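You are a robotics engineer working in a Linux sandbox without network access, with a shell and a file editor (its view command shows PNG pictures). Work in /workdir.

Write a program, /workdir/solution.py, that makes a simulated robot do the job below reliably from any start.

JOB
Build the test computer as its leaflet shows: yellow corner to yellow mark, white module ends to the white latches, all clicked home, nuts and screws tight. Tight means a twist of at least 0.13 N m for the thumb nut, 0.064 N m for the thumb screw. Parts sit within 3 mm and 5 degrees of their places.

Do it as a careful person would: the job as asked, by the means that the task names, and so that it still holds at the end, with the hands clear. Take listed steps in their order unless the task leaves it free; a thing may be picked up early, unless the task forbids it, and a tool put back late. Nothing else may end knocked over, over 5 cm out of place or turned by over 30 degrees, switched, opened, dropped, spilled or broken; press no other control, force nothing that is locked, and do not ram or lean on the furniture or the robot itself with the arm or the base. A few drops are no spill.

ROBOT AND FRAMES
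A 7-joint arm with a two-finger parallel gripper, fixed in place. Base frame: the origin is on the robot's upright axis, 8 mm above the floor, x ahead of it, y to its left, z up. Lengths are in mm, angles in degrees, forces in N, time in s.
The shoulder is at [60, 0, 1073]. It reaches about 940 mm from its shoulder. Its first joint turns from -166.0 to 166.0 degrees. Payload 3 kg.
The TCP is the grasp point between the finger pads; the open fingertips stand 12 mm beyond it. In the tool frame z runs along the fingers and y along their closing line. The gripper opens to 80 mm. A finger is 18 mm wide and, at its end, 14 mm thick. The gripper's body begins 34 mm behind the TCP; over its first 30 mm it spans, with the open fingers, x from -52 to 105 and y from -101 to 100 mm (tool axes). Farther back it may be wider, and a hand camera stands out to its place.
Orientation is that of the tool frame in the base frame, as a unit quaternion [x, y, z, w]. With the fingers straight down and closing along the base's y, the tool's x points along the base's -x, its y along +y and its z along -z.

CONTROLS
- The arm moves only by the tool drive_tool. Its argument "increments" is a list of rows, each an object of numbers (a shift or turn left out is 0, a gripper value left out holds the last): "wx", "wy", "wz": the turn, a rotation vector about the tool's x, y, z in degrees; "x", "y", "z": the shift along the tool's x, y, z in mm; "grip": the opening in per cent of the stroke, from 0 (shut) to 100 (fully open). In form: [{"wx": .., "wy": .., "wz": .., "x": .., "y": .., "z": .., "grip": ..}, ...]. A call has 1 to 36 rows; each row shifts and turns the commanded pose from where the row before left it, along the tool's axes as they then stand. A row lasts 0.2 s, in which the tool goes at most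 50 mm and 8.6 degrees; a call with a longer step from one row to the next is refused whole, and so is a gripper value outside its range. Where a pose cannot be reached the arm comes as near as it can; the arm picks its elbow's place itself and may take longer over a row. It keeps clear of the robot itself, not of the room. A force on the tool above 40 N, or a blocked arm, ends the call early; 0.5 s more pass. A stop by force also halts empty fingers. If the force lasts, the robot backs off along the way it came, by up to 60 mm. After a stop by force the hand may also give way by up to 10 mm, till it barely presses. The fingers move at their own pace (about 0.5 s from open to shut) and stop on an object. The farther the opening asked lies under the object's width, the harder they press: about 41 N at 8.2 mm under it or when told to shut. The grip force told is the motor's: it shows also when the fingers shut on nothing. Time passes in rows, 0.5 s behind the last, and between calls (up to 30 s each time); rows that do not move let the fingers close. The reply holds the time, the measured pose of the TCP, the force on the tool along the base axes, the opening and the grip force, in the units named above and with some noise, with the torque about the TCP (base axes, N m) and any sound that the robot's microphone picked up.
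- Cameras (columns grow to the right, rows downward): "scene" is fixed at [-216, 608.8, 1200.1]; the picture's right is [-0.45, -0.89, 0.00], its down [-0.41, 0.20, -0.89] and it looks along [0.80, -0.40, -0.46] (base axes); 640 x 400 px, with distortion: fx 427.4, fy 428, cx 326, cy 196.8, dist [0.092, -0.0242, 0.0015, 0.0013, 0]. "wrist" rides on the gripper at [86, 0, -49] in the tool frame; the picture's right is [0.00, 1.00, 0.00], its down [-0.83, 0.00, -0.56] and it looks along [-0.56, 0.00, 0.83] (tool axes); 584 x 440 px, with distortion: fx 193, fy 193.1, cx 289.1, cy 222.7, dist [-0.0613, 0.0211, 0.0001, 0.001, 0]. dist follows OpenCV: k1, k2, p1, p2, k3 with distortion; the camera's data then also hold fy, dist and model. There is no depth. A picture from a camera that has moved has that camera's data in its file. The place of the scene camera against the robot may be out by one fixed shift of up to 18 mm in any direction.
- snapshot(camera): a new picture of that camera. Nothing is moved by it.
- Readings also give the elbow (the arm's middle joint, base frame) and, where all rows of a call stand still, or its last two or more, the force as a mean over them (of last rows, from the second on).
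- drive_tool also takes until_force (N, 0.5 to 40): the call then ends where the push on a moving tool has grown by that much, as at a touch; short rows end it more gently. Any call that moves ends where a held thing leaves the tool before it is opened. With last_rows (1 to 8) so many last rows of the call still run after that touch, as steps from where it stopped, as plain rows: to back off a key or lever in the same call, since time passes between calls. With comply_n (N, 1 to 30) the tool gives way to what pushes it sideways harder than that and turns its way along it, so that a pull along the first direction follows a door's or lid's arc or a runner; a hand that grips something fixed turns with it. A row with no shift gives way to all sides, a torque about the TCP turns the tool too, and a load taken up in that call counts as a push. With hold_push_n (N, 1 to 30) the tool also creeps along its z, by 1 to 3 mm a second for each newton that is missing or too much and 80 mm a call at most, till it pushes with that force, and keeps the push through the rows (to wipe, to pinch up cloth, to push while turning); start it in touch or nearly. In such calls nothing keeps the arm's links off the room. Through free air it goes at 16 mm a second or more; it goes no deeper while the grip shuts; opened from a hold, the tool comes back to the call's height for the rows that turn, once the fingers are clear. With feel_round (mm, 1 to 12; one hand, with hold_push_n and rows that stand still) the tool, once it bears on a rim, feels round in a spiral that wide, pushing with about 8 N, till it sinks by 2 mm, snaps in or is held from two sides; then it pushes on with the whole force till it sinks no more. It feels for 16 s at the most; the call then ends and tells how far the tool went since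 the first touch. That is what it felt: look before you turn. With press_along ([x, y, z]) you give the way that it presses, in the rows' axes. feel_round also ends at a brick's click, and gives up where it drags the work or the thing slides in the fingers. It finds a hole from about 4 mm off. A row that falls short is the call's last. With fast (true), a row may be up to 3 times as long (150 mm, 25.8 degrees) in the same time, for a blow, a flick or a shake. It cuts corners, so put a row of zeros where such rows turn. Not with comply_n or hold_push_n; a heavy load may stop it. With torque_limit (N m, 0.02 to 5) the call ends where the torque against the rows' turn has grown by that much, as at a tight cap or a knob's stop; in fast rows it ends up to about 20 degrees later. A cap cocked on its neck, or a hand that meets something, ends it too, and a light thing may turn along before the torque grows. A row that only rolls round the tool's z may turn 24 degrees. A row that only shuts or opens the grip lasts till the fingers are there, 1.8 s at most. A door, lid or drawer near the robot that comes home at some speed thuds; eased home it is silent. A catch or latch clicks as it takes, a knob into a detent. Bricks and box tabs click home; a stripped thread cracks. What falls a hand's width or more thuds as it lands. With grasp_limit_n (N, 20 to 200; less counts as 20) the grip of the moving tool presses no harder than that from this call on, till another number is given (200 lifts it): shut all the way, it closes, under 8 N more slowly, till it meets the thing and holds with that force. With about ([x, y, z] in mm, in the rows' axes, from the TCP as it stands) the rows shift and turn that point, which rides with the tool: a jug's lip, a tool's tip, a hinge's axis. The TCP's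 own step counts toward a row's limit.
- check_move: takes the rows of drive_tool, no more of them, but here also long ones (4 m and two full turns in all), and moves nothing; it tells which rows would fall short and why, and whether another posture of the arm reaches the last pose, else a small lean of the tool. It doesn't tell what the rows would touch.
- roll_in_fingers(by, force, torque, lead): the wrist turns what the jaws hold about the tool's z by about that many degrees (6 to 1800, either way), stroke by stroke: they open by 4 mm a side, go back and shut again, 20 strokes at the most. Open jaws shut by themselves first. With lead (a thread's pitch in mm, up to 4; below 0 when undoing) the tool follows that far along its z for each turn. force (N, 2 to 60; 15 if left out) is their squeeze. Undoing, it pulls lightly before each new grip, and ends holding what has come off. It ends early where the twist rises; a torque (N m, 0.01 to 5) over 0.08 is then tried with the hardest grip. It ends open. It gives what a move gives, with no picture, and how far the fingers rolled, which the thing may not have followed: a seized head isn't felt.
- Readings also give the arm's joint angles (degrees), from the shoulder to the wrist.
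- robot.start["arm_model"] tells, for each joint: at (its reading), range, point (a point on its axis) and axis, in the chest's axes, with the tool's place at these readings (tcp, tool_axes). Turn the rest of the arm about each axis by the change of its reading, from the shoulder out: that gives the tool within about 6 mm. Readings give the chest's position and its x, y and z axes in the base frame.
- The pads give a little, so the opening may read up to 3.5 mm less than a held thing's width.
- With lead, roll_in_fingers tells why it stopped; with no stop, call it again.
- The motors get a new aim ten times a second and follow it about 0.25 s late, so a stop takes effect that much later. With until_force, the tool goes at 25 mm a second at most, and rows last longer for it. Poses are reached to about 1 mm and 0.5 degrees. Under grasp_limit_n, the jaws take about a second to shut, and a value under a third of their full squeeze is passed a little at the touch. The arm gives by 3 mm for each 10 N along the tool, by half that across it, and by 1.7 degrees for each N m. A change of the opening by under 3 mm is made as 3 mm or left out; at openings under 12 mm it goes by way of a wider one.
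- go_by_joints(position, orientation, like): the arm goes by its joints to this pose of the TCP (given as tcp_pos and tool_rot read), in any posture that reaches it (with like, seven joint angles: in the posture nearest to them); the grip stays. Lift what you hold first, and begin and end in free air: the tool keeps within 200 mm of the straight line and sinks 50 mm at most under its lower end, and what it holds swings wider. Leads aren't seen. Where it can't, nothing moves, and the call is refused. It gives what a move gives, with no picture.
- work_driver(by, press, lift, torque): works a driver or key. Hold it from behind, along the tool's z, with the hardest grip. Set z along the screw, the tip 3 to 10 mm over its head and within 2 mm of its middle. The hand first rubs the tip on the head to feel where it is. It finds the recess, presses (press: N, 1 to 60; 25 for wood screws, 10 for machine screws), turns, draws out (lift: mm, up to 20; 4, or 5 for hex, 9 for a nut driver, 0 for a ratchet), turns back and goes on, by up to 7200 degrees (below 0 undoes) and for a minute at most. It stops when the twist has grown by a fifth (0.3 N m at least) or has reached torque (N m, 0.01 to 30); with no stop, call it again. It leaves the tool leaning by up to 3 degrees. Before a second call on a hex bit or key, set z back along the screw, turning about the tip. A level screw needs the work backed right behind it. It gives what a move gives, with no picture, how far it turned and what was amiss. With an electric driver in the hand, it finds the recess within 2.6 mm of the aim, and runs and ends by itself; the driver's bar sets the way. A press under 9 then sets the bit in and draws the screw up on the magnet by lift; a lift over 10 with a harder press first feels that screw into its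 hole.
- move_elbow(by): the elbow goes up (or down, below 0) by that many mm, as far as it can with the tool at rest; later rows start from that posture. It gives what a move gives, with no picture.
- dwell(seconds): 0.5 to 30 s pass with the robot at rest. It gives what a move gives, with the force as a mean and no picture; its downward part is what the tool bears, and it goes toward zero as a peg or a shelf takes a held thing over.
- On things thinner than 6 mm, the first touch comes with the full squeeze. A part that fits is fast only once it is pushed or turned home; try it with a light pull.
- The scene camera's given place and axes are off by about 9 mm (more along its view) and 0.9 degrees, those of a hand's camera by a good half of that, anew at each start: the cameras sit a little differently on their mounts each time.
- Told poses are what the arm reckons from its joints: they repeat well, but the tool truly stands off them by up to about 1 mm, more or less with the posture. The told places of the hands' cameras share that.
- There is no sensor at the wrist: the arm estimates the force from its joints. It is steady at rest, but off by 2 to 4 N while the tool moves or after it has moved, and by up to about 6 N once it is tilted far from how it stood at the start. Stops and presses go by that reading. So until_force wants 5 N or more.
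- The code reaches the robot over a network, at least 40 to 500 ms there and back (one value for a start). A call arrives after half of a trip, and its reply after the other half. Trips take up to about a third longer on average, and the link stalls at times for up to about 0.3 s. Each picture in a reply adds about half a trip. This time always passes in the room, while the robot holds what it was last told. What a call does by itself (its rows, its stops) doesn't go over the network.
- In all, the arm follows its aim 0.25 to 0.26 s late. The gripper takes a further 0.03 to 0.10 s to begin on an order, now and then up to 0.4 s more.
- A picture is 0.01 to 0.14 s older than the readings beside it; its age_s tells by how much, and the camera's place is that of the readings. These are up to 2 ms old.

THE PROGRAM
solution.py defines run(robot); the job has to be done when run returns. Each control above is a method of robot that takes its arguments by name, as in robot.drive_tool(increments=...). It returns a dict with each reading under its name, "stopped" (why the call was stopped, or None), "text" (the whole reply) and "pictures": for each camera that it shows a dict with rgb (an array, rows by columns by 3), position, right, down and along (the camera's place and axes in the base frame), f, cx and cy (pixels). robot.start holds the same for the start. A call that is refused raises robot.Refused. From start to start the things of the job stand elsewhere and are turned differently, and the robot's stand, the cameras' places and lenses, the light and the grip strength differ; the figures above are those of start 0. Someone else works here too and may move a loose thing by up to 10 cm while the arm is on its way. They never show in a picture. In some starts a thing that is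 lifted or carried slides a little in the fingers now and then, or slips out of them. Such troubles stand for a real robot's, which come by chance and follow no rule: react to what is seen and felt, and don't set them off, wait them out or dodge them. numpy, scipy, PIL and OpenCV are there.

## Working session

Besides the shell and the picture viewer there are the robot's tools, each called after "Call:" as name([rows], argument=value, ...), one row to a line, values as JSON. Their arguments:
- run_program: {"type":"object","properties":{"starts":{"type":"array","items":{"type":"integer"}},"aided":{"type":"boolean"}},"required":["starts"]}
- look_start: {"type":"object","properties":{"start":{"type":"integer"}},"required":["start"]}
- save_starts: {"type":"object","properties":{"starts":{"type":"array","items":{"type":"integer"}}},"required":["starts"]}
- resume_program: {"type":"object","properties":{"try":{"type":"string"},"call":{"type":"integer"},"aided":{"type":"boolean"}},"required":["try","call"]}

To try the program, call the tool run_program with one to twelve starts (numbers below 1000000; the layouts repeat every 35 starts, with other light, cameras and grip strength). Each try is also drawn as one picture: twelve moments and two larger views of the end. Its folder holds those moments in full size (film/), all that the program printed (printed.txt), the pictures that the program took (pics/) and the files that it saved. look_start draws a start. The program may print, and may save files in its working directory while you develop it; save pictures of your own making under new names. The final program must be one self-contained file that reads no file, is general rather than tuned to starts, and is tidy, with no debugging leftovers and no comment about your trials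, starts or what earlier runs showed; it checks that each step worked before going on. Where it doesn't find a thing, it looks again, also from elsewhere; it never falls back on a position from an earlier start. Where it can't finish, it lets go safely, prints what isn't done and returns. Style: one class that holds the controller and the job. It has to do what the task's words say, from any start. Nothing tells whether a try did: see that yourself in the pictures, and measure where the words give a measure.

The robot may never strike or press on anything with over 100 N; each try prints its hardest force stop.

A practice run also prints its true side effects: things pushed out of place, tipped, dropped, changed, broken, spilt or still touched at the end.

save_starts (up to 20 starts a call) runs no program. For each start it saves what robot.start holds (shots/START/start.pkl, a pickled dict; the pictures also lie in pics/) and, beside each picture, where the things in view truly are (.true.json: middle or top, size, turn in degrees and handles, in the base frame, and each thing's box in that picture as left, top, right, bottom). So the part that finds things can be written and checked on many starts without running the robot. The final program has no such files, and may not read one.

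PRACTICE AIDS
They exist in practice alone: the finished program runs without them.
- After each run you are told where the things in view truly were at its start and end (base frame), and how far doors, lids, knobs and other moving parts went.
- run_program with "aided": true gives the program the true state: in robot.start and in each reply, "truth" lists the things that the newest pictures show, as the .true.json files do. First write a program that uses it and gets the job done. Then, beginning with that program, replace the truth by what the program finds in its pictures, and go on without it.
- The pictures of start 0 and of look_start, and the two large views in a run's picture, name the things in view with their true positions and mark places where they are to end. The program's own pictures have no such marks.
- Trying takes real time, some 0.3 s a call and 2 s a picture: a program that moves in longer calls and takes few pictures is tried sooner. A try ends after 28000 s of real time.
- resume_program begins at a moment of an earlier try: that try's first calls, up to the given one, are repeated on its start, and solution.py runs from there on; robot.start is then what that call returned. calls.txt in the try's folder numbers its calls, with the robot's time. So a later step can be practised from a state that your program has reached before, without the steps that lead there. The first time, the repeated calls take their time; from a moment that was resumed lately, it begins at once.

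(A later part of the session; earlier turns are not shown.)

```bash
cd /workdir && cat src/d_finding.py src/d_grips.py
```

```text
# ---------------------------------------------------------------- finding things

def joined(members):
    """One shape from kinds and their offsets."""
    return make_shape([Record(**{**vars(solid), "low": solid.low + offset, "high": solid.high + offset})
                       for kind, offset in members for solid in SHAPES[kind].solids], 3)


GROUPS = {"modules in their tray": [("module tray", (0, 0, 0))] + [("memory module", (x, 0, 6)) for x in (-39, -13, 13, 39)],
          "processor on its stand": [("processor stand", (0, 0, 0)), ("processor", (0, 0, 13))],
          "stick in its stand": [("stick stand", (0, 0, 0)), ("boot stick", (0, 0, 5))]}
SHAPES.update({name: joined(members) for name, members in GROUPS.items()})


def resting(kind, *tilts):
    """The poses in which a thing with these tilts touches a level at zero, under its middle."""
    frames = [tilt @ shift(*-SHAPES[kind].middle) for tilt in tilts or [np.eye(4)]]
    return [shift(z=-carry(frame, outline(SHAPES[kind]))[:, 2].min()) @ frame for frame in frames]


def traits(kind, paint, radius, usual, *tilts):
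    """How a thing is found: as a spot of a paint and radius, in a resting pose, with about the usual merit."""
    return kind, Record(paint=paint, radius=radius, usual=usual, rests=resting(kind, *tilts))


UPRIGHT, ON_HEAD, FLAT = np.eye(4), turn(X, 180), (turn(Y, 90), turn(Y, -90))
CARD_TILTS = (UPRIGHT, *FLAT, turn(Y, 55), turn(Y, -55))
TRAITS = dict([
    traits("label feeder", "black", 35, 0.2), traits("modules in their tray", "blue", 35, 0.1),
    traits("stick in its stand", "orange", 6, 0.18), traits("cooler fan", "copper", 14, 0.3),
    traits("screw stand", "pink", 14, 0.45), traits("card rack", "pink", 35, 0.25),
    traits("graphics card", "red", 20, 0.16, *CARD_TILTS), traits("sound card", "yellow", 20, 0.19, *CARD_TILTS),
    traits("network card", "green", 18, 0.11, *CARD_TILTS), traits("processor on its stand", "any", 16, 0.08),
    traits("heat sink", "metal", 22, 0.11), traits("thumb nut", "yellow", 6, 0.18, FLAT[0], UPRIGHT, ON_HEAD),
    traits("thumb screw", "nickel", 6, 0.17, FLAT[0]), traits("processor", "any", 16, 0.1),
    traits("memory module", "blue", 16, 0.15, UPRIGHT, *FLAT),
    traits("boot stick", "orange", 7, 0.18, turn(X, 90), turn(Y, 90), ON_HEAD)])
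STOCK = ["label feeder", "modules in their tray", "stick in its stand", "cooler fan", "screw stand", "graphics card",
         "card rack", "sound card", "network card", "processor on its stand", "heat sink"] + 2 * ["thumb nut"] + 3 * ["thumb screw"]
NESTED = [{"card rack", kind} for kind in CARD_SLOTS] + [
    {"module tray", "memory module"}, {"stick stand", "boot stick"}, {"screw stand", "thumb screw"}]
LEVEL = (1e-3, 1e-3)


def sharpness(view, points):
    """How well a view shows these places on the bench: best from near and from straight above."""
    toward = view.eye[:3, 3] - points
    return (toward[..., 2] / norm(toward)) ** 3 * (200 / norm(toward)) ** 2


def best_views(views, kind, place, screens):
    count = 5 if kind in CARD_SLOTS else 3
    ring = place + np.array([Z / 2, X, -X, Y, -Y]) * (TRAITS[kind].radius + 6)
    worth = [sharpness(view, place) * np.mean(in_sight(view, ring, screens)) ** 2 for view in views]
    return [views[k] for k in np.argsort(worth)[::-1][:count] if worth[k] > 0.08 * max(worth)]


def spots(views, kind, grid, screens):
    """Places of a level grid (3 mm wide) where the views show a thing's paint and none of the screens."""
    trait = TRAITS[kind]
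    points = grid.reshape(-1, 3) + Z * carry(trait.rests[0], SHAPES[kind].middle)[2] * 1.3
    weights, values = np.zeros((2, len(views), len(points)), np.float32)
    for view, weight, value in zip(views, weights, values):
        sharp = sharpness(view, points)
        index = np.flatnonzero(sharp > 0.03)
        pixels = project(view, points[index])
        weight[index] = sharp[index] ** (0.3 if kind in CARD_SLOTS else 1) * (free_range(view, pixels) > 500)
        value[index] = showing(colours(view, pixels), trait.paint)
    hot = np.sum(weights * values, 0) > 0.1 * np.sum(weights, 0)
    for view, weight in zip(views, weights):
        index = np.flatnonzero(hot & (weight > 0))
        weight[index] *= in_sight(view, points[index], screens, 3.0, 0.5)
    votes = (hot * np.sum(weights * values, 0) / (np.sum(weights, 0) + 0.08)).reshape(grid.shape[:2])
    votes, around = (cv2.GaussianBlur(votes, (0, 0), trait.radius / share) for share in (4.5, 1.5))
    votes -= around * (trait.paint in ("nickel", "metal", "any"))
    peaks = np.flatnonzero((votes == ndimage.maximum_filter(votes, 2 * (trait.radius // 3) + 5)) & (votes > 0.08))
    return points[peaks[np.argsort(-votes.ravel()[peaks])]]


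def surroundings(views, shape, frame, paint, screens):
    """The share of a band round a shape's outline that shows a paint; on other things it counts half."""
    values = []
    for view in views:
        middle = carry(frame, shape.middle)
        facing = pose(axes_from(middle - view.eye[:3, 3], view.eye[:3, 0]), middle)
        points = carry(frame, outline(shape))
        ways = carry(facing, [(np.cos(angle), np.sin(angle), 0) for angle in np.arange(24) * np.pi / 12]) - middle
        corners = points[np.argmax(points @ ways.T, axis=0)] + 9 * ways
        band = np.vstack([corners + share * (np.roll(corners, 1, axis=0) - corners) for share in (0, 0.25, 0.5, 0.75)])
        band = band[free_range(view, project(view, band)) > 500]
        bare = in_sight(view, band, screens, 3.0, -90.0)
        values.append(showing(colours(view, project(view, band)), paint) * np.where(bare, 1, 0.5))
    return np.sum(np.concatenate(values)) / (sum(map(len, values)) + 10)


def telling_views(views, shape, frame, screens):
    """The views that show most of a shape, the best first."""
    worth = []
    for view in views:
        toward = view.eye[:3, 3] - carry(frame, shape.middle)
        worth.append(exposed(view, shape, frame[None], screens)[1].sum() * toward[2] / norm(toward) ** 3)
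    return [views[k] for k in np.argsort(worth)[::-1] if worth[k] > 0.12 * max(max(worth), 1e-9)]


def judge(views, kind, frame, doubt, screens, reaches=(5, 3, 2, 1.5)):
    """Fits a thing from a guessed pose; a merit of about 1 tells that its edges and paints then agree."""
    shape, trait = SHAPES[kind], TRAITS[kind]
    views = telling_views(views, shape, frame, screens)[:7]
    if not views:
        return Record(frame=frame, merit=0.0)
    frame, score = fit_shape(views[:4], shape, frame, doubt, reaches=reaches, screens=screens)
    share = agreement(views, shape, frame[None], screens)[1][0]
    spill = surroundings(views[:3], shape, frame, trait.paint, screens)
    return Record(frame=frame, merit=score * ((0.5 + share / 2) * (1 - spill)) ** 2 / trait.usual)


def leeway(kind):
    """How far a resting thing may be from a guessed pose."""
    size = SHAPES[kind].size.max()
    if kind in CARD_SLOTS or kind == "memory module":
        return spread((8, 8, 3), (6, 6, 8))
    return spread((size / 14, size / 14, 0.4), (*LEVEL, 8))


def twins(kind, frame):
    """Poses in which a thing looks much the same."""
    flips, middle = [], SHAPES[kind].middle
    if kind in CARD_SLOTS:
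        flips, middle = [turn(axis, 180) for axis in (X, Y, Z)], (SHAPES[kind].low[0] + SHAPES[kind].high[0]) / 2
    elif "processor" in kind:
        flips = [turn(Z, angle) for angle in (90, 180, 270)]
    elif "module" in kind:
        flips = [turn(Z, 180)]
    return [frame @ shift(*middle) @ flip @ shift(*-middle) for flip in flips]


def identify(views, kind, place, level, screens):
    """The best pose for a thing that rests near a place on the bench."""
    size, doubt = SHAPES[kind].size.max(), leeway(kind)
    span = TRAITS[kind].radius // 17
    offsets = list(itertools.product(np.arange(-span, span + 1) * 21, repeat=2))
    found, chosen = [], best_views(views, kind, place, screens)
    for rest in TRAITS[kind].rests:
        turned = [turn(Z, yaw) @ rest for yaw in range(0, 360, 15)]
        guesses = [shift(place[0] + x, place[1] + y, level + 5 * (doubt[2] > 1)) @ each
                   for each in turned for x, y in offsets]
        found += search_shape(chosen, SHAPES[kind], guesses, doubt, keep=7 if size < 30 else 3)
    found = [judge(views, kind, each.frame, doubt, screens) for each in sorted(found, key=lambda each: -each.share)[:7 if size < 30 else 5]]
    best = max(found, key=lambda each: each.merit)
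    if best.merit > 0.15:
        found += [judge(views, kind, frame, doubt, screens, (8, 5, 3, 2, 1.5))
                  for frame in [best.frame] + twins(kind, best.frame)]
    return max(found, key=lambda each: each.merit)
# ---------------------------------------------------------------- grips

TIP, FINGER_WIDTH, HOVER = 12.0, 18.0, 38.0


def pinches(use, point, closing, along, width, beyond, leans=(0,), spare=14.0, cost=0.0):
    """Grips on a point of a thing, from both sides, whose fingertips end a little beyond that point.

    Each lean turns the tool about the closing line. use tells what the grip is good for.
    """
    grips = []
    for lean, roll in itertools.product(leans, (0, 180)):
        slope, side = np.tan(np.radians(abs(lean))), np.copysign(1, lean)
        chord = min(beyond * (slope + 1 / (slope + 1e-9)), FINGER_WIDTH * np.hypot(1, slope))
        tool = (pose(axes_from(along, np.cross(closing, along)), point)
                @ shift(side * (beyond * slope - chord / 2), 0, beyond) @ turn(Y, lean)
                @ shift(side * FINGER_WIDTH / 2, 0, -TIP) @ turn(Z, roll))
        grips.append(Record(use=use, tool=tool, width=width, opening=min(width + spare, 80.0), cost=cost))
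    return grips


FIT, RIGHT, MOVE = range(3)
AROUND = [turn(Z, yaw)[:3, 0] for yaw in range(0, 180, 30)]
LEANS = (0, -15, 15, -30, 30, -45, 45)


def card_grips(kind):
    """A standing card is taken by its faces; a lying one by its bracket, or by its edges to move it."""
    top = SHAPES[kind].high[0, 2]
    middle, width, upper = (-5.95, 13.5, 56.0) if kind == "graphics card" else (0.0, 1.6, top)
    grips = [grip for depth, spare, cost in ((8, 12, 0), (6, 7, 25))
             for grip in pinches(FIT, (middle, 0, upper - depth), X, -Z, width, depth, spare=spare, cost=cost)]
    for grip in grips:
        grip.cost += 40 * (grip.tool[1, 0] > 0)
    for side in (-1, 1):
        grips += pinches(RIGHT, (side * 6, 78.3, 54), Y, -side * X, 1.4, 4.2, -side * np.array([45, 38, 30, 22]), 10)
    return grips


def knob_grips(head, middle, length):
    """Grips on a thumb nut or screw: from above, aslant so that it can be set upright, and any that move it."""
    grips = [grip for closing in AROUND for grip in pinches(FIT, (0, 0, middle), closing, -Z, head, length - middle - 1.5)]
    grips += pinches(FIT, (0, 0, middle), Y, X, head, head / 2 - 1.2, (49, 44, 20))
    grips += pinches(MOVE, (0, 0, middle), Y, X, head, head / 2 - 1.2, LEANS)
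    return grips + pinches(MOVE, (0, 0, length / 2), Z, X, length, head / 2 - 1.2, LEANS, cost=20)


GRIPS = {
    "processor": [grip for closing in (X, Y) for grip in pinches(FIT, (0, 0, 1.5), closing, -Z, 37.5, 2.2, spare=9)],
    "heat sink": pinches(FIT, (0, 0, 27), Y, -Z, 56, 8, spare=10) + pinches(MOVE, (0, 0, 26), Y, -Z, 56, 10, LEANS) + [
        grip for y in (-44, 44) for grip in pinches(MOVE, (0, y, 5.2), X, -Z, 21.5, 4.2, LEANS, cost=60)],
    "cooler fan": pinches(FIT, (0, 0, 9), Y, -Z, 50, 5) + pinches(FIT, (0, 0, 9), X, -Z, 60, 5),
    "memory module": pinches(FIT, (0, 0, 34), X, -Z, 6, 3.8, spare=6),
    "boot stick": pinches(FIT, (0, 0, 36), Y, -Z, 8.6, 8, spare=8) + pinches(FIT, (0, 0, 36), X, -Z, 17.5, 8, cost=20),
    "thumb nut": knob_grips(17.7, 23, 30),
    "thumb screw": knob_grips(13.5, 19.2, 25),
    **{kind: card_grips(kind) for kind in CARD_SLOTS},
}
GRIPS = {kind: [grip for grip in grips if gap(SHAPES[kind], np.eye(4), hand_shape(grip.opening), grip.tool, 1.0) > 0.3]
         for kind, grips in GRIPS.items()}

# How a part goes in: the heights over its seat to come in at and at which it meets it, the push, a slot's half length.
ENTRIES = {kind: Record(**dict(zip(("high", "mouth", "push", "half"), values))) for kind, values in {
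    "processor": (25, 2.5, 5, 0), "heat sink": (36, 18, 6, 0), "cooler fan": (25, 5, 26, 0),
    "memory module": (45, 7, 26, 66.5), "boot stick": (35, 11.5, 26, 0), "thumb nut": (40, 16, 5, 0),
    "thumb screw": (35, 7.3, 5, 0), **{kind: (75, 7, 26, 42) for kind in CARD_SLOTS}}.items()}
```

```bash
cd /workdir && cat src/e_arm.py src/f_sight.py
```

```text
class Builder:
    """The controller of the arm and its camera, and the job that they do."""

    def __init__(self, robot):
        self.robot = robot
        model = robot.start["arm_model"]
        self.shoulder = np.add(robot.start["chest position"], model["point"][0])
        self.limits = np.array(model["range"])
        self.note(robot.start)
        self.lose_aim()
        self.mount = inverse(self.tool) @ make_view(robot.start["pictures"]["wrist"]).told
        self.mount_error = np.eye(4)
        self.gains = None
        self.covers = {}
        self.views = []
        self.board = None
        self.bench = None
        self.edge = -195.0
        self.things = []
        self.held = None

    # ------------------------------------------------------------ moving

    def note(self, reply):
        self.reading = reply
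        self.tool = pose(Rotation.from_quat(reply["tool_rot"]).as_matrix(), reply["tcp_pos"])
        self.opening = reply["opening"]
        return reply

    def lose_aim(self):
        self.aim, self.aim_doubt = self.tool, np.diag(spread(1.0, 0.5) ** 2)

    def rows_for(self, poses, opening=None):
        """The rows that lead through the poses, and the commanded pose at their end."""
        aim, rows = self.aim, []
        for goal in poses:
            step = step_of(inverse(aim) @ goal)
            step = np.round(np.r_[step[:3], np.degrees(step[3:])], 1)
            aim = aim @ nudge(np.r_[step[:3], np.radians(step[3:])])
            rows.append(dict(zip(("x", "y", "z", "wx", "wy", "wz"), step.tolist())))
            if opening is not None:
                rows[-1]["grip"] = float(np.clip(opening / 0.8, 0, 100))
        return rows, aim

    def drive(self, poses, opening=None, **options):
        """Sends one row for each pose and keeps track of the commanded pose; tells whether all were run."""
        for first in range(0, len(poses), 36):
            rows, aim = self.rows_for(poses[first:first + 36], opening)
            carried = adjoint(inverse(aim) @ self.aim)
            self.aim, self.aim_doubt = aim, carried @ self.aim_doubt @ carried.T
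            self.note(self.robot.drive_tool(increments=rows, **options))
            if self.reading["stopped"] or "hold_push_n" in options or "comply_n" in options:
                self.lose_aim()
            if self.reading["stopped"]:
                return False
        return True

    def glide(self, *goals, stride=45, opening=None, rest=1, **options):
        """Moves in straight lines through free air; the pose reached tells more about the commanded one."""
        if not self.drive(subdivide([self.aim, *goals], stride) + [goals[-1]] * rest, opening, **options):
            return False
        distance, angle = apart(self.aim, self.tool)
        if distance > 12 or angle > 2:
            self.lose_aim()
            return False
        doubt = self.aim_doubt + np.diag(spread(0.05, 0.01) ** 2)
        gain = doubt @ np.linalg.inv(doubt + np.diag(spread(0.32, 0.2) ** 2))
        self.aim = self.aim @ nudge(gain @ step_of(inverse(self.aim) @ self.tool))
        self.aim_doubt = doubt - gain @ doubt
        if apart(self.aim, self.tool)[0] > 1.2:
            self.lose_aim()
        return True

    def settle(self, goal, **options):
        """Moves to a pose nearby, as exactly as the arm can."""
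        for _ in range(3):
            if not self.glide(goal, **options):
                raise RuntimeError("the way was blocked")
            distance, angle = apart(goal, self.tool)
            if distance < 0.8 and angle < 0.5:
                return

    def posture(self, tool):
        """A comfortable posture for a tool pose, or None."""
        found = postures(tool, self.shoulder, self.limits)
        strain = (np.abs(found.swivel) + 6 * np.maximum(12 - found.slack, 0)
                  + 1.5 * np.maximum(np.abs(found.joints[:, 4]) - 75, 0))
        if len(strain) == 0 or strain.min() > 60:
            return None
        best = np.argmin(strain)
        return Record(joints=found.joints[best], wrist=found.wrist[best], elbow=found.elbow[best], strain=strain[best])

    def room(self, shape, frame, limit, ignore=()):
        """How far a shape is from the things on the bench, up to a limit."""
        for thing in self.things:
            if thing.frame is not None and thing is not self.held and not any(thing is each for each in ignore):
                limit = gap(shape, frame, thing.shape, thing.frame, limit)
        return limit

    def lowest(self, tool, opening):
        return carry(tool, outline(hand_shape(opening)))[:, 2].min()

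    def clearance(self, tool, opening, limit=20.0, ignore=()):
        """How far the hand is from the bench and what is on it, up to a limit."""
        return self.room(hand_shape(opening), tool, min(limit, self.lowest(tool, opening) - self.bench), ignore)

    def reachable(self, tool):
        found = self.posture(tool)
        return found is not None and all(
            joint[2] > self.bench + 90 and self.room(SHAPES["joint"], shift(*joint), 1.0) > 0
            for joint in (found.wrist, found.elbow, (found.wrist + found.elbow) / 2))

    def routes(self, goal, joints):
        """Ways to a pose that lead up, round the shoulder and down, the lowest first."""
        ends = [to_polar(self.shoulder, self.aim, self.reading["joint angles"]),
                to_polar(self.shoulder, goal, joints)]
        shares = np.linspace(0, 1, 41)[:, None]
        for lift, inward in ((0, 0), (40, 0), (40, 70), (90, 130), (150, 60), (40, -90)):
            values = ends[0] + shares * (ends[1] - ends[0])
            values[:, 1] -= inward * np.minimum(1, 3 * np.sin(np.pi * shares[:, 0]))
            path = []
            for tool in (from_polar(self.shoulder, each) for each in values):
                low = self.lowest(tool, self.opening)
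                if self.held:
                    low = min(low, carry(tool @ self.held.grip, outline(self.held.shape))[:, 2].min())
                path.append(shift(z=max(0, self.bench + CRUISE + lift - low)) @ tool)
            path = subdivide([self.aim, *path, goal], 7, 1.3)
            kept = [self.aim]
            for tool, following in zip(path, path[1:]):
                if max(np.divide(apart(kept[-1], following), (44, 7.7))) > 1:
                    kept.append(tool)
            yield kept[1:] + [goal]

    def free(self, tool, limit):
        room = self.clearance(tool, self.opening, limit)
        return self.room(self.held.shape, tool @ self.held.grip, room) if self.held else room

    def in_reach(self, path):
        rows = self.rows_for(path[::-(len(path) // 36 + 1)][::-1])[0]
        return "would fall short" not in self.robot.check_move(increments=rows)

    def travel(self, goal, opening=None):
        """Goes to a pose anywhere over the bench."""
        found = self.posture(goal)
        if found is None:
            raise RuntimeError("a pose is out of reach")
        needed = min(self.free(self.aim, 18), self.free(goal, 18)) - 3
        distance, angle = apart(self.aim, goal)
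        direct = [subdivide([self.aim, goal], 25)] if distance < 110 and angle < 40 else []
        for path in itertools.chain(direct, self.routes(goal, found.joints)):
            if all(self.free(tool, 18) > needed and self.reachable(tool) for tool in path[:-1]) and self.in_reach(path):
                if not self.glide(*path, opening=opening, rest=2):
                    raise RuntimeError("the way was blocked")
                break
        else:
            self.go_by_joints(goal, found.joints, opening)
        if apart(goal, self.tool)[0] > 1.5:
            self.glide(goal)

    def go_by_joints(self, goal, joints, opening):
        """The high way round, which also brings the arm into a fresh posture."""
        start, end = (shift(z=max(0, self.bench + 330 - tool[2, 3])) @ tool for tool in (self.aim, goal))
        self.glide(start)
        self.note(self.robot.go_by_joints(position=end[:3, 3].tolist(), like=joints.tolist(),
                                          orientation=Rotation.from_matrix(end[:3, :3]).as_quat().tolist()))
        self.lose_aim()
        if self.reading["stopped"] or not self.glide(goal, opening=opening, rest=2):
            raise RuntimeError("the way was blocked")
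    # ------------------------------------------------------------ seeing

    def prepare(self, picture, on_hand=True):
        """A picture as a view, with the camera's true place and the parts that the hand hides."""
        view = make_view(picture)
        if on_hand:
            view.eye, view.tool = view.told @ self.mount_error, view.told @ inverse(self.mount)
            view.gains = view.gains if self.gains is None else self.gains
            key = round(self.opening), *np.round(self.mount_error[:3, 3], 1)
            if key not in self.covers:
                self.covers[key] = cover_of(view, hand_shape(self.opening), view.tool)
            view.cover = self.covers[key]
        return view

    def snap(self, camera="wrist"):
        return self.prepare(self.robot.snapshot(camera=camera)["pictures"][camera], camera == "wrist")

    def viewpoint(self, target, way, distance, leans=(0, -20, -38, 20), rolls=range(-195, 110, 15), ideal=22):
        """The nearest tool pose whose camera sees the target from the given side, well clear of the fingers."""
        bearing = heading(target - self.shoulder)
        now = to_polar(self.shoulder, self.aim, self.reading["joint angles"])[5]
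        homeward = unit(self.shoulder + 250 * Z - target)
        options = []
        for lean, roll, (share, farther) in itertools.product(
                leans, rolls, ((0, 1), (0, 1.2), (0, 1.45), (0.3, 1.2), (0.5, 1.6), (0.7, 2.2))):
            toward = unit((1 - share) * unit(np.asarray(way, float)) + share * homeward)
            tool = from_polar(self.shoulder, (bearing, 0, 0, 0, lean, roll))
            tool[:3, 3] = target + toward * distance * farther - tool[:3, :3] @ self.mount[:3, 3]
            right, down, along = -toward @ (tool @ self.mount)[:3, :3]
            above, aside = np.degrees(np.arctan2([-down, abs(right)], along))
            if -12 < above < 37 and aside < 35 and self.lowest(tool, 80) > self.bench + 85:
                cost = abs(roll - now) + 2 * abs(above - ideal) + 1.5 * aside + 500 * share + 300 * farther
                options.append((cost, len(options), tool))
        for _, _, tool in sorted(options):
            if self.reachable(shift(*-12 * homeward) @ tool) and self.reachable(tool) and self.free(tool, 20) > 15:
                return tool
        return None

    def look(self, target, way=Z, distance=150.0, **wishes):
        tool = self.viewpoint(np.asarray(target, float), way, distance, **wishes)
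        if tool is None:
            return []
        self.travel(tool, None if self.held else 80)
        return [self.snap()]

    def spot_board(self, views):
        """The likeliest pose of the board, which faces the robot, in these views."""
        guesses = []
        for view in views:
            for pixel in blobs(cv2.blur(likeness(colours(view, all_pixels(view, 1)), "teal"), (13, 13)) > 0.2, 300)[:3]:
                for drop in range(190, 440, 25):
                    place = on_level(view, pixel, self.shoulder[2] - drop)
                    if norm(place[:2] - self.shoulder[:2]) < 800:
                        guesses += [shift(*place) @ turn(Z, heading(place) - yaw) for yaw in range(15, 166, 10)]
        found = search_shape(views, SHAPES["board"], guesses, spread(15, (0, 0, 6)), rounds=14) if guesses else []
        return found[0] if found and found[0].share > 0.1 else None

    def set_board(self, frame):
        self.board, self.bench = frame, frame[2, 3] + BENCH
        self.things[:2] = [Record(kind=kind, shape=SHAPES[kind], frame=frame @ place)
                           for kind, place in (("board", np.eye(4)), ("backdrop", BACKDROP))]

    def white_balance(self, views):
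        """Takes the bench round the board for grey."""
        ring = [(x, y, BENCH) for x in range(-200, 201, 10) for y in range(-200, 220, 10) if y < -145 or y > 190]
        greys = []
        for view in views:
            points = carry(self.board, ring)
            points = points[in_sight(view, points, [screen(SHAPES["board"], self.board)], 3.0)]
            greys.append(sample(view.image, project(view, points))[:, :3])
        self.gains = np.float32(0.55 / np.median(np.vstack(greys), axis=0))
        for view in views:
            view.gains = self.gains

    def find_board(self):
        """Finds the board, and on it the true place of the hand's camera."""
        height = self.tool[2, 3]
        views = [self.prepare(self.robot.start["pictures"][name], name == "wrist") for name in ("scene", "wrist")]
        for bearing in (None, 30, -20, 75, -65):
            if bearing is not None:
                self.travel(from_polar(self.shoulder, (bearing, 430, height, 0, 0, 0)))
                views = [self.snap()]
            found = self.spot_board(views)
            self.bench, self.things = height - 300, []
            if found is None:
                continue
            place = found.frame[:3, 3] - self.shoulder
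            views = views[-1:]
            for inward, roll in ((110, 0), (0, -35)):
                self.travel(from_polar(self.shoulder, (heading(place), norm(place[:2]) - inward,
                                                       min(height, found.frame[2, 3] + 240), 0, 0, roll)))
                views.append(self.snap())
            self.set_board(found.frame)
            self.white_balance(views)
            found = self.spot_board(views)
            if found is not None and found.share > 0.35 and self.calibrate(views[1:], found.frame):
                return
        raise RuntimeError("the board was not found")

    def calibrate(self, views, frame):
        """Looks at the board from all round; tells whether the pictures agree."""
        shape = SHAPES["board"]
        self.set_board(fit_shape(views[-1:], shape, frame, spread(20, (0.01, 0.01, 5)), reaches=(10, 7, 5, 3, 2))[0])
        score = 0.0
        for roll, way in ((-80, (0.1, -0.1, 1)), (-110, (-0.5, -0.3, 1)), (-180, (0, -0.25, 1)), (-170, (0, 0.35, 1)),
                          (0, (0, -0.55, 1)), (10, (0, 0.1, 1)), (85, (0.1, -0.3, 1))):
            views += self.look(self.board[:3, 3], self.board[:3, :3] @ way, 215, rolls=(roll,), ideal=12)
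            frame, self.mount_error, score = fit_mount(views, shape, self.board, self.mount_error, (12, 8, 5, 3))
            self.set_board(frame)
        self.white_balance(views)
        frame, self.mount_error, score = fit_mount(views, shape, self.board, self.mount_error, (3, 2, 1.5))
        self.set_board(frame)
        self.views = views
        return score > 0.15

    def survey(self):
        """Pictures of the whole work area."""
        views = []
        for x, y in ((-100, -160), (-250, -120), (-400, -110), (-420, 60), (-330, 200), (-205, 60), (-120, 190),
                     (110, 190), (290, 170), (430, 120), (410, -70), (230, -110)):
            views += self.look(carry(self.board, (x, y, BENCH)), Z, 230, ideal=5, rolls=range(-30, 31, 15)) or self.look(
                carry(self.board, (x, y, BENCH)), Z, 230)
        return views

    def add(self, kind, frame=None):
        self.things.append(Record(kind=kind, shape=SHAPES[kind], frame=frame, merit=0.0, fitted=False))
        return self.things[-1]

    def screens(self, *but):
        return [screen(thing.shape, thing.frame) for thing in self.things
                if thing.frame is not None and thing.kind != "other work"
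                and not any(thing is each for each in (self.held, *but))]

    def sightings(self, thing, views, near=None, within=170):
        """Poses that the views suggest for a thing, anywhere on the bench or near a place; the likeliest first."""
        kind, screens = thing.kind, self.screens(thing)
        mates = [other for other in self.things if other is thing or {kind, other.kind} in NESTED]

        def guesses():
            for frame in self.hunches(thing):
                yield max((judge(views, kind, each, leeway(kind) / 2, screens, (8, 5, 3, 2, 1.5))
                           for each in [frame] + twins(kind, frame)), key=lambda each: each.merit)
            xs, ys = np.arange(-550, 520, 3.0), np.arange(-205, 320, 3.0)
            if near is not None:
                x, y, _ = carry(inverse(self.board), near)
                xs, ys = xs[np.abs(xs - x) < within], ys[np.abs(ys - y) < within]
            if len(xs) and len(ys):
                grid = carry(self.board, np.stack(np.meshgrid(xs, ys, BENCH), axis=-1)[:, :, 0])
                for place in spots(views, kind, grid, screens):
                    yield identify(views, kind, place, self.bench, screens)

        for found in guesses():
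            found.merit *= self.room(thing.shape, found.frame, 1.0, mates) > -3
            yield found

    def seek(self, thing, views, near=None, tries=4, within=170):
        """The best of the first few sightings."""
        best = Record(frame=None, merit=0.0)
        for count, found in enumerate(itertools.islice(self.sightings(thing, views, near, within), tries)):
            best = max(best, found, key=lambda each: each.merit)
            if best.merit > max(1.0 - 0.1 * count, 0.75):
                break
        return best

    def hunches(self, thing):
        """Poses worth a try: where a thing was last seen, and cards and their rack together."""
        frames = [] if thing.frame is None else [thing.frame]
        for other in self.things:
            if other.frame is not None and other.kind == "card rack" and thing.kind in RACK_SLOTS:
                frames += [other.frame @ turn(Z, yaw) @ shift(*RACK_SLOTS[thing.kind]) for yaw in (0, 180)]
            if other.frame is not None and other.kind in RACK_SLOTS and thing.kind == "card rack" and other.frame[2, 2] > 0.9:
                level = shift(*other.frame[:2, 3], self.bench) @ turn(Z, heading(other.frame[:, 1]) - 90)
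                frames.append(level @ shift(x=-RACK_SLOTS[other.kind][0]))
        return frames

    def take_stock(self, views):
        """Finds the parts, and what stands round them; what was found first helps with the rest."""
        shape, doubt = SHAPES["leaflet"], spread((40, 40, 0.5), (*LEVEL, 6))
        nearest = sorted(views, key=lambda view: -sharpness(view, (self.board @ BACKDROP)[:3, 3]))[:5]
        fits = [fit_shape(nearest, shape, self.board @ shift(x, y + 250) @ turn(Z, yaw) @ shift(y=-250) @ BACKDROP, doubt,
                          reaches=(14, 8, 4, 2), screens=self.screens()[:1])
                for x in (-40, 0, 40) for y in (-45, -15, 15) for yaw in (-5, 5)]
        self.things[1:] = []
        self.add("flanks", self.board @ BACKDROP)
        self.add("other work", self.board @ shift(z=BENCH))
        self.add("leaflet", max(fits, key=lambda fit: fit[1])[0])
        wanted = [self.add(kind) for kind in STOCK]
        for thing in wanted:
            found = self.seek(thing, views, tries=6)
            if found.merit > 0.4:
                thing.frame, thing.merit = found.frame, found.merit
        for thing in wanted:
            if thing.merit < 0.8:
                self.examine(thing)

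    def unpack(self):
        """Tells apart the things that were found together with their stands."""
        for group in [thing for thing in self.things if thing.kind in GROUPS]:
            self.things = [thing for thing in self.things if thing is not group]
            for kind, offset in GROUPS[group.kind]:
                self.add(kind, None if group.frame is None else group.frame @ shift(*offset))

    def close_views(self, place, size):
        """Pictures of a place from above and from two sides."""
        inward = unit(np.r_[(self.shoulder - place)[:2], 0])
        sideward = np.cross(Z, inward)
        views = []
        for way in (Z + 0.1 * inward, Z + 0.6 * sideward + 0.3 * inward, Z - 0.6 * sideward + 0.3 * inward):
            views += self.look(place, way, 120 + 0.25 * size, ideal=15)
        return views

    def leads(self, thing):
        """Poses at which to look for a thing: where it was, round about there, then all over the bench."""
        last = thing.frame
        if last is not None:
            yield last
            place = carry(last, thing.shape.middle)
            found = self.seek(thing, self.close_views(place, 300), place, tries=8)
            if found.merit > 0.3:
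                yield found.frame
        for fresh in (False, True):
            self.views = self.survey() if fresh else self.views
            found = sorted(itertools.islice(self.sightings(thing, self.views), 14), key=lambda each: -each.merit)
            yield from (each.frame for each in found[:4] if each.merit > 0.15)

    def examine(self, thing):
        """Takes close pictures of a thing and fits its pose; returns the pictures."""
        for frame in self.leads(thing):
            for _ in range(3):
                thing.frame, place = frame, carry(frame, thing.shape.middle)
                views = self.close_views(place, thing.shape.size.max())
                found = self.seek(thing, views, place, within=120)
                say("close", thing.kind, round(found.merit, 2), found.frame is not None and fmt(inverse(self.board) @ found.frame))  # DEVX
                if found.merit < 0.6:
                    break
                frame = found.frame
                if norm(carry(frame, thing.shape.middle) - place) < 25:
                    thing.frame, thing.merit = frame, found.merit
                    return views
            thing.frame = None
        raise RuntimeError(f"the {thing.kind} was not found")
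```

```bash
cd /workdir && cat src/g_hand.py src/z_run.py; cat dev/h_base.py dev/h_x1.py dev/h_x3.py dev/build.py
```

```text
    # ------------------------------------------------------------ handling

    def strain(self, thing, frame, grip):
        """How awkward it is to have a thing in a grip at a pose; infinite if it cannot be done."""
        tool = frame @ grip.tool
        if self.lowest(tool, grip.opening) < self.bench + 0.2:
            return np.inf
        if not all(self.reachable(each) for each in (tool, tool @ shift(z=-HOVER), shift(z=60) @ tool)):
            return np.inf
        mates = [each for each in self.things if each is thing or each.kind == thing.kind == "memory module"]
        room = min(self.room(hand_shape(grip.opening), tool @ shift(z=-back), 10.0, mates) for back in (0, 15, HOVER))
        if room < 0.7:
            return np.inf
        return grip.cost + self.posture(tool).strain + 40 * (1 + tool[2, 2]) + 100 / room

    def transfer(self, thing, frame, goals, use):
        """The best grip, and its goal, to take a thing from a pose to one of the goals; or None."""
        best = Record(cost=np.inf)
        picks = [(self.strain(thing, frame, grip), k, grip) for k, grip in enumerate(GRIPS[thing.kind]) if grip.use == use]
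        for (first, _, grip), goal in itertools.product(sorted(picks), goals):
            if first + 15 < best.cost:
                cost = first + self.strain(thing, goal, grip)
                best = min(best, Record(cost=cost, grip=grip, goal=goal), key=lambda each: each.cost)
        return best if best.cost < np.inf else None

    def free_places(self, thing, frame):
        """Groups of poses in which a thing could lie as it does, at free places well within reach."""
        grid = carry(self.board, [(x, y, BENCH) for x in range(-450, 481, 15) for y in range(-165, 200, 15)])
        room = np.min([distance_to(other.shape, carry(inverse(other.frame), grid + 5 * Z))
                       for other in self.things if other is not thing and other.frame is not None], axis=0)
        inside = carry(inverse(self.board), grid)[:, 1] - self.edge
        worth = (np.minimum(room, 70) + np.minimum(inside, 40 + thing.shape.size.max() / 3)
                 - np.abs(norm((grid - self.shoulder)[:, :2]) - 520) / 6)
        centred = shift(*-carry(frame, thing.shape.middle)[:2], -carry(frame, outline(thing.shape))[:, 2].min()) @ frame
        for _ in range(12):
            place = grid[np.argmax(worth)]
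            worth[norm(grid - place) < 50] = -np.inf
            frames = [shift(*place) @ turn(Z, yaw) @ centred for yaw in range(0, 360, 20)]
            yield [each for each in frames if self.room(thing.shape, each, 15.0, [thing]) > 12 and carry(
                inverse(self.board) @ each, outline(thing.shape))[:, 1].min() > self.edge + 15]

    def plan(self, thing, seats):
        """The next move of a thing: to one of its seats if that can be done, else to a handier place."""
        move = self.transfer(thing, thing.frame, seats, FIT)
        if move:
            return move
        for goals in self.free_places(thing, thing.frame):
            onward = [(self.transfer(thing, goal, seats, FIT), goal) for goal in goals]
            onward = sorted((each for each in onward if each[0]), key=lambda each: each[0].cost)
            for _, goal in onward:
                move = self.transfer(thing, thing.frame, [goal], MOVE)
                if move:
                    return move
        raise RuntimeError(f"no grip on the {thing.kind} is in reach")

    def set_jaws(self, opening, **options):
        self.drive([self.aim] * 3, opening, **options)

    def pick(self, thing, grip, views, squeeze=200):
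        """Takes a thing in a grip, after a last look from just above it."""
        self.travel(thing.frame @ grip.tool @ shift(z=-HOVER), 80)
        view = self.snap()
        found = judge([view] * 2 + views[:2], thing.kind, thing.frame, leeway(thing.kind) / 4, self.screens(thing), (3, 2, 1.5))
        say("hover", thing.kind, round(found.merit, 2), np.round(step_of(inverse(thing.frame) @ found.frame), 2), err(thing, found.frame))  # DEVX
        thing.frame = found.frame
        tool = thing.frame @ grip.tool
        self.glide(tool @ shift(z=-HOVER), opening=grip.opening, rest=3)
        self.settle(tool, stride=6, until_force=12)
        self.set_jaws(0, grasp_limit_n=squeeze)
        say("closed", self.opening, self.reading["grip_force"], self.reading["force"])  # DEVX
        if not grip.width - 4.5 < self.opening < grip.width + 2:
            raise RuntimeError(f"the {thing.kind} was not gripped")
        thing.grip = inverse(grip.tool)
        thing.grip[[0, 2], 3] = (inverse(self.tool) @ thing.frame)[[0, 2], 3]
        self.held = thing
        self.glide(shift(z=25) @ self.aim, stride=8, rest=0)
        self.glide(shift(z=35) @ self.aim, stride=20)

    def see_in_hand(self, view):
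        thing = self.held
        frame, score = fit_shape([view], thing.shape, view.tool @ thing.grip, spread((0.6, 0.05, 0.6), (0.05, 0.8, 0.05)),
                                 anchor=view.tool, reaches=(6, 4, 2, 1.5))
        say("in hand", thing.kind, round(score, 2), fmt(inverse(view.tool) @ frame @ inverse(thing.grip)), err(thing, frame))  # DEVX
        thing.grip = inverse(view.tool) @ frame
        return score

    def see_board(self, view, place):
        """The small motion that takes the board to where this view shows it."""
        frame, score = fit_shape([view], SHAPES["board"], self.board, spread((1.0, 1.0, 0.5), (0.1, 0.1, 0.2)),
                                 anchor=shift(*place), reaches=(3, 2, 1.5),
                                 screens=self.screens(self.things[0]) + [screen(self.held.shape, view.tool @ self.held.grip)] if self.held else [])
        say("board", round(score, 2), np.round(carry(frame @ inverse(self.board), place) - place, 2))  # DEVX
        return frame @ inverse(self.board)

    def sight(self, goal):
        """Looks at the held thing and the board; returns the goal as the camera sees it from here."""
        view = self.snap()
        self.see_in_hand(view)
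        return self.see_board(view, goal[:3, 3]) @ goal

    def lead(self, *frames, stride=2.0):
        """Leads the held thing slowly through poses, in or near touch; returns the force on it."""
        tools = [frame @ inverse(self.held.grip) for frame in frames]
        return self.creep(subdivide([self.aim, *tools], stride, 1.0))

    def creep(self, tools):
        if not self.drive(tools + tools[-1:] * 2):
            raise RuntimeError("the hand met something")
        return np.subtract(self.reading["force"], self.unloaded)

    def weigh(self):
        self.drive([self.aim] * 2)
        self.unloaded = np.array(self.reading["mean force"])

    def height_over(self, goal):
        return (inverse(goal) @ self.tool @ self.held.grip)[2, 3]

    def press(self, force):
        """Pushes straight down, giving way sideward, till the force is reached; then eases off."""
        load = np.subtract(self.reading["force"], self.unloaded)
        for _ in range(12):
            if load[2] > force - 1:
                break
            step = np.r_[load[:2] / 3.5, -np.clip((force - load[2]) / 2.2, 1, 4)]
            load = self.creep([shift(*step * share) @ self.aim for share in (0.5, 1)])
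            rep(self, "press", self.dbg)  # DEVX
        self.creep(subdivide([self.aim, pose(self.aim[:3, :3], self.tool[:3, 3])], 5))

    def slot_in(self, goal, entry):
        """Sets a long edge into its slot: one end first, against the slot's end, then the other."""
        def tipped(across, along, height, rise):
            return (goal @ shift(across, along - entry.half, entry.mouth + height)
                    @ turn(X, np.degrees(rise / entry.half / 2)) @ shift(y=entry.half))

        for across, along in ((0, 0), (0, 1.5), (0, -1.5), (1.5, 0), (-1.5, 0)):
            self.lead(tipped(across, along + 1.6, 2, 5), tipped(across, along + 1.6, -2.6, 5))
            rep(self, "end in", goal)  # DEVX
            self.lead(tipped(across, along - 2.4, -2.6, 5), stride=1)
            rep(self, "end back", goal)  # DEVX
            self.lead(tipped(across, along - 2.4, -2.6, 0), tipped(across, along, -4.5, 0), stride=1)
            rep(self, "level", goal)  # DEVX
            self.see_in_hand(self.snap())
            seen = inverse(goal) @ self.tool @ self.held.grip
            if seen[2, 3] + abs(seen[2, 1]) * entry.half < entry.mouth - 1.2:
                return
            self.lead(tipped(0, 0, 4, 0))
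        raise RuntimeError(f"the {self.held.kind} did not go into its slot")

    def peg_in(self, goal, entry):
        """Sets a part on its seat, trying round about till it sinks in."""
        for x, y in sorted(itertools.product(range(-2, 3), repeat=2), key=lambda each: np.hypot(*each))[:21]:
            self.lead(goal @ shift(x, y, entry.mouth + 1.5), goal @ shift(x, y, entry.mouth - 3.5), stride=1.5)
            rep(self, "peg %d %d" % (x, y), goal)  # DEVX
            if self.height_over(goal) < entry.mouth - 1.8:
                return
            self.lead(goal @ shift(x, y, entry.mouth + 1.5), stride=5)
        raise RuntimeError(f"the {self.held.kind} did not go onto its seat")

    def insert(self, seat, entry):
        """Brings the held part to its seat and pushes it in."""
        self.travel(seat @ shift(0, -3 * bool(entry.half), entry.high) @ inverse(self.held.grip))
        goal = self.sight(seat)
        self.settle(goal @ shift(0, -3 * bool(entry.half), entry.mouth + 6) @ inverse(self.held.grip), stride=10)
        self.weigh()
        checkpoint(self, "over " + self.held.kind)  # DEVX
        goal = self.sight(seat)
        self.dbg = goal  # DEVX
        (self.slot_in if entry.half else self.peg_in)(goal, entry)
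        self.press(entry.push)
        rep(self, "eased", goal)  # DEVX

    def put_down(self, goal):
        self.travel(shift(z=40) @ goal @ inverse(self.held.grip))
        self.see_in_hand(self.snap())
        self.glide(shift(z=5) @ goal @ inverse(self.held.grip), stride=10)
        self.weigh()
        self.dbg = goal  # DEVX
        self.lead(goal)
        self.press(3)

    def release(self, opening):
        self.held.frame = self.tool @ self.held.grip
        self.set_jaws(opening)
        self.held = None
        self.glide(self.aim @ shift(z=-HOVER), stride=15)
def run(robot):
    Builder(robot).build()
import pickle, time, traceback, os
np.set_printoptions(suppress=True, precision=2, linewidth=200)
def fmt(F):
    return '%s ypr %s' % (np.round(F[:3, 3], 1), np.round(Rotation.from_matrix(F[:3, :3]).as_euler('ZYX', degrees=True), 1))
class Spy:
    """wraps the robot: counts calls, logs them, stores pictures"""
    def __init__(s, robot, n0=0):
        s._r = robot; s.start = robot.start; s.Refused = robot.Refused; s.n = n0; s.log = open('log.txt', 'w'); s.owner = None; s.t0 = time.time(); s.t = 0
        s.truth = robot.start.get('truth')
    def __getattr__(s, name):
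        f = getattr(s._r, name)
        def call(**kw):
            s.n += 1
            try: r = f(**kw)
            except s.Refused as e:
                s.log.write('%d %s REFUSED %s\n' % (s.n, name, e)); s.log.flush(); raise
            s.t = r.get('t', s.t)
            k = {a: (b if a != 'increments' else '%d rows grip %s' % (len(b), b[-1].get('grip'))) for a, b in kw.items()}
            skip = ('text', 'pictures', 'truth', 'elbow', 'chest position', 'chest axes', 'tool_rot', 'taken', "joints allow a turn about the tool's z of")
            s.log.write('%d [%.0f] %s %s -> %s\n' % (s.n, time.time() - s.t0, name, k, {a: b for a, b in r.items() if a not in skip and b is not None})); s.log.flush()
            if name == 'snapshot':
                s.truth = r.get('truth'); o = s.owner
                pic = dict(r['pictures'][kw['camera']]); pic['rgb'] = cv2.imencode('.png', pic['rgb'])[1]
                pickle.dump(dict(n=s.n, cam=kw['camera'], pic=pic, truth=s.truth, opening=o.opening, held=o.held and (o.held.kind, o.held.grip)), open('shots.pkl', 'ab'))
            return r
        return call
def say(*a):
    SPY.log.write('# %d t=%.0f ' % (SPY.n, SPY.t) + ' '.join(str(x) for x in a) + '\n'); SPY.log.flush()
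def state(b):
    d = {k: v for k, v in vars(b).items() if k not in ('robot', 'overview', 'covers', 'reading', 'views') and not callable(v)}
    d['reading'] = {k: v for k, v in b.reading.items() if k != 'pictures'}
    return d
def checkpoint(b, tag):
    say('CHECKPOINT', tag); pickle.dump(state(b), open('cp_%d.pkl' % SPY.n, 'wb'))
def begin(robot, cp=None):
    global SPY
    SPY = Spy(robot, int(cp.split('_')[-1]) if cp else 0)
    if cp:
        b = Builder.__new__(Builder); vars(b).update(pickle.load(open('/workdir/runs/%s.pkl' % cp, 'rb'))); b.robot = SPY; b.overview = []; b.covers = {}; b.views = []
        if 'tcp_pos' in robot.start: b.note(robot.start)
    else:
        b = Builder(SPY)
    SPY.owner = b
    return b
TN = {'stick in its stand': 'boot stick', 'processor on its stand': 'processor', 'memory module': 'long memory module'}
def err(t, frame=None):
    c = carry(t.frame if frame is None else frame, t.shape.middle)
    T = [x for x in SPY.truth or [] if x['name'] == TN.get(t.kind, t.kind)]
    if not T: return ''
    x = min(T, key=lambda x: norm(c - x['centre']))
    return 'ERR %s yaw %s tilt %s z %s' % (np.round(c - x['centre'], 1), x['yaw'], x['tilt'], x['foot_top_z'])
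def get(b, kind, k=0): return [t for t in b.things if t.kind == kind][k]
def rep(b, tag, goal=None):
    r = b.reading; F = b.tool @ b.held.grip if b.held else b.tool
    say(tag, fmt(inverse(b.board if goal is None else goal) @ F), 'F', r.get('mean force', r['force']), 'T', r['ft_torque'], 'op', r['opening'], {k: v for k, v in r.items() if k not in ('t', 'tcp_pos', 'tool_rot', 'force', 'mean force', 'ft_torque', 'opening', 'grip_force', 'joint angles', 'elbow', 'chest position', 'chest axes', 'text', 'pictures', 'truth', 'stops so far', "joints allow a turn about the tool's z of") and v is not None and not k.startswith('stopped ')})
def stock(b):
    b.find_board(); checkpoint(b, 'board')
    b.views += b.survey(); b.take_stock(b.views); say('stock', [(t.kind[:9], round(float(t.merit),2)) for t in b.things[4:]])
    b.unpack(); b.glide(b.aim); checkpoint(b, 'stock')
def one(b, t, seats):
    for _ in range(3):
        vs = b.examine(t); t0 = time.process_time(); m = b.plan(t, seats); say('PLAN', t.kind, m.grip.use, round(m.cost), fmt(m.grip.tool), '->', fmt(inverse(b.board) @ m.goal), round(time.process_time() - t0, 1))
        b.pick(t, m.grip, vs); b.see_in_hand(b.snap())
        if m.grip.use == FIT: b.insert(m.goal, ENTRIES[t.kind])
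        else: b.put_down(m.goal)
        b.release(m.grip.opening); b.set_jaws(80); checkpoint(b, t.kind); b.snap(); say('END', t.kind, err(t, m.goal), 'board z', round(b.board[2, 3], 1))
        if m.grip.use == FIT: return
def run(robot):
    b = begin(robot); stock(b); B = b.board
    sink = B @ shift(55, -5, 8.4)
    jobs = [(get(b, 'processor'), [B @ shift(*SOCKET)]), (get(b, 'heat sink'), [sink, sink @ turn(Z, 180)])]
    jobs += [(get(b, 'memory module', k), [B @ shift(*MODULE_SLOTS[k])]) for k in (0, 2)]
    jobs += [(get(b, k), [B @ shift(*v)]) for k, v in CARD_SLOTS.items()]
    jobs += [(get(b, 'boot stick'), [B @ shift(*PORT) @ turn(Z, 0 if get(b, 'boot stick').frame[:3, 0] @ B[:3, 0] > 0 else 180)])]
    jobs += [(get(b, 'thumb screw'), [B @ shift(*SCREW_HOLES[1], 72) @ turn(Z, a) for a in range(0, 360, 20)])]
    jobs += [(get(b, 'thumb nut'), [B @ shift(*STUDS[1], 14.8) @ turn(Z, a) for a in range(0, 360, 20)])]
    for j in jobs:
        try: one(b, *j)
        except RuntimeError as e:
            say('FAIL', j[0].kind, e)
            if b.held: return
def run(robot):
    b = begin(robot, '015_start8/cp_237'); B = b.board; SPY.n = 259; b.lose_aim()
    b.held.frame = B @ shift(*CARD_SLOTS['sound card']); b.held = None
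    for t in b.things: t.shape = SHAPES[t.kind]
    t = get(b, 'thumb screw'); seats = [B @ shift(*SCREW_HOLES[0], 64.7) @ turn(Z, a) for a in range(0, 360, 15)]
    for _ in range(3):
        vs = b.examine(t); m = b.plan(t, seats); say('PLAN', t.kind, m.grip.use, round(m.cost), fmt(m.grip.tool), '->', fmt(inverse(b.board) @ m.goal))
        b.pick(t, m.grip, vs); b.see_in_hand(b.snap())
        if m.grip.use == FIT: break
        b.put_down(m.goal); b.release(m.grip.opening); b.set_jaws(80)
    seat = m.goal
    b.travel(seat @ shift(0, 0, 45) @ inverse(t.grip)); goal = b.sight(seat)
    b.settle(goal @ shift(0, 0, 12) @ inverse(t.grip), stride=10); b.weigh(); goal = b.sight(seat); b.goal = goal; checkpoint(b, 'over screw')
    for z in range(9, -4, -1):
        load = b.lead(goal @ shift(z=z)); rep(b, 'z %d' % z, goal)
        if load[2] > 5: break
    b.snap(); say(err(t, b.tool @ t.grip)); b.snap('scene')
    b.creep([pose(b.aim[:3, :3], b.tool[:3, 3])])
    b.release(22); b.set_jaws(80); b.snap(); say(err(t, goal), B[2, 3]); b.glide(b.aim); checkpoint(b, 'screw on')
    F = B @ shift(*SCREW_HOLES[0], 64.7)
    def tool(yaw, z=0): return F @ shift(z=28 + z) @ turn(Z, yaw) @ DOWNWARD
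    b.travel(tool(135, 38), 24); b.snap(); b.settle(tool(135), stride=6); rep(b, 'at', F); checkpoint(b, 'round screw')
    for by in (100, 200, 400, 1800):
        b.glide(tool(135), opening=24, rest=0)
        r = b.note(b.robot.roll_in_fingers(by=by, force=15, lead=0.8, torque=0.1)); rep(b, 'rolled', F)
        b.lose_aim(); b.snap(); say(err(t, F))
        if r['stopped']: break
#!/usr/bin/env python3
"""build.py [harness]  -> solution.py (final text, plus dev/<harness>.py appended if given); dev/built.py always the final text"""
import sys,glob,re
parts=[''.join(l for l in open(f) if not l.rstrip().endswith('# DEV')).strip('\n') for f in sorted(glob.glob('/workdir/src/[a-z]_*.py'))]
text=''
for p in parts:
    text+=('' if not text else '\n\n' if p.startswith('    ') else '\n\n\n')+p
text+='\n'
clean=''.join(l for l in text.splitlines(True) if not l.rstrip().endswith('# DEVX'))
open('/workdir/dev/built.py','w').write(clean)
if sys.argv[1:]==['final']: text=clean
if len(sys.argv)>1:
    if sys.argv[1]!='final':
        for h in sys.argv[1:]:
            text+='\n\n'+(h if '=' in h else open('/workdir/dev/%s.py'%h).read())+'\n'
    open('/workdir/solution.py','w').write(text)
compile(text,'solution.py','exec')
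print(len(text.splitlines()),'lines')
```

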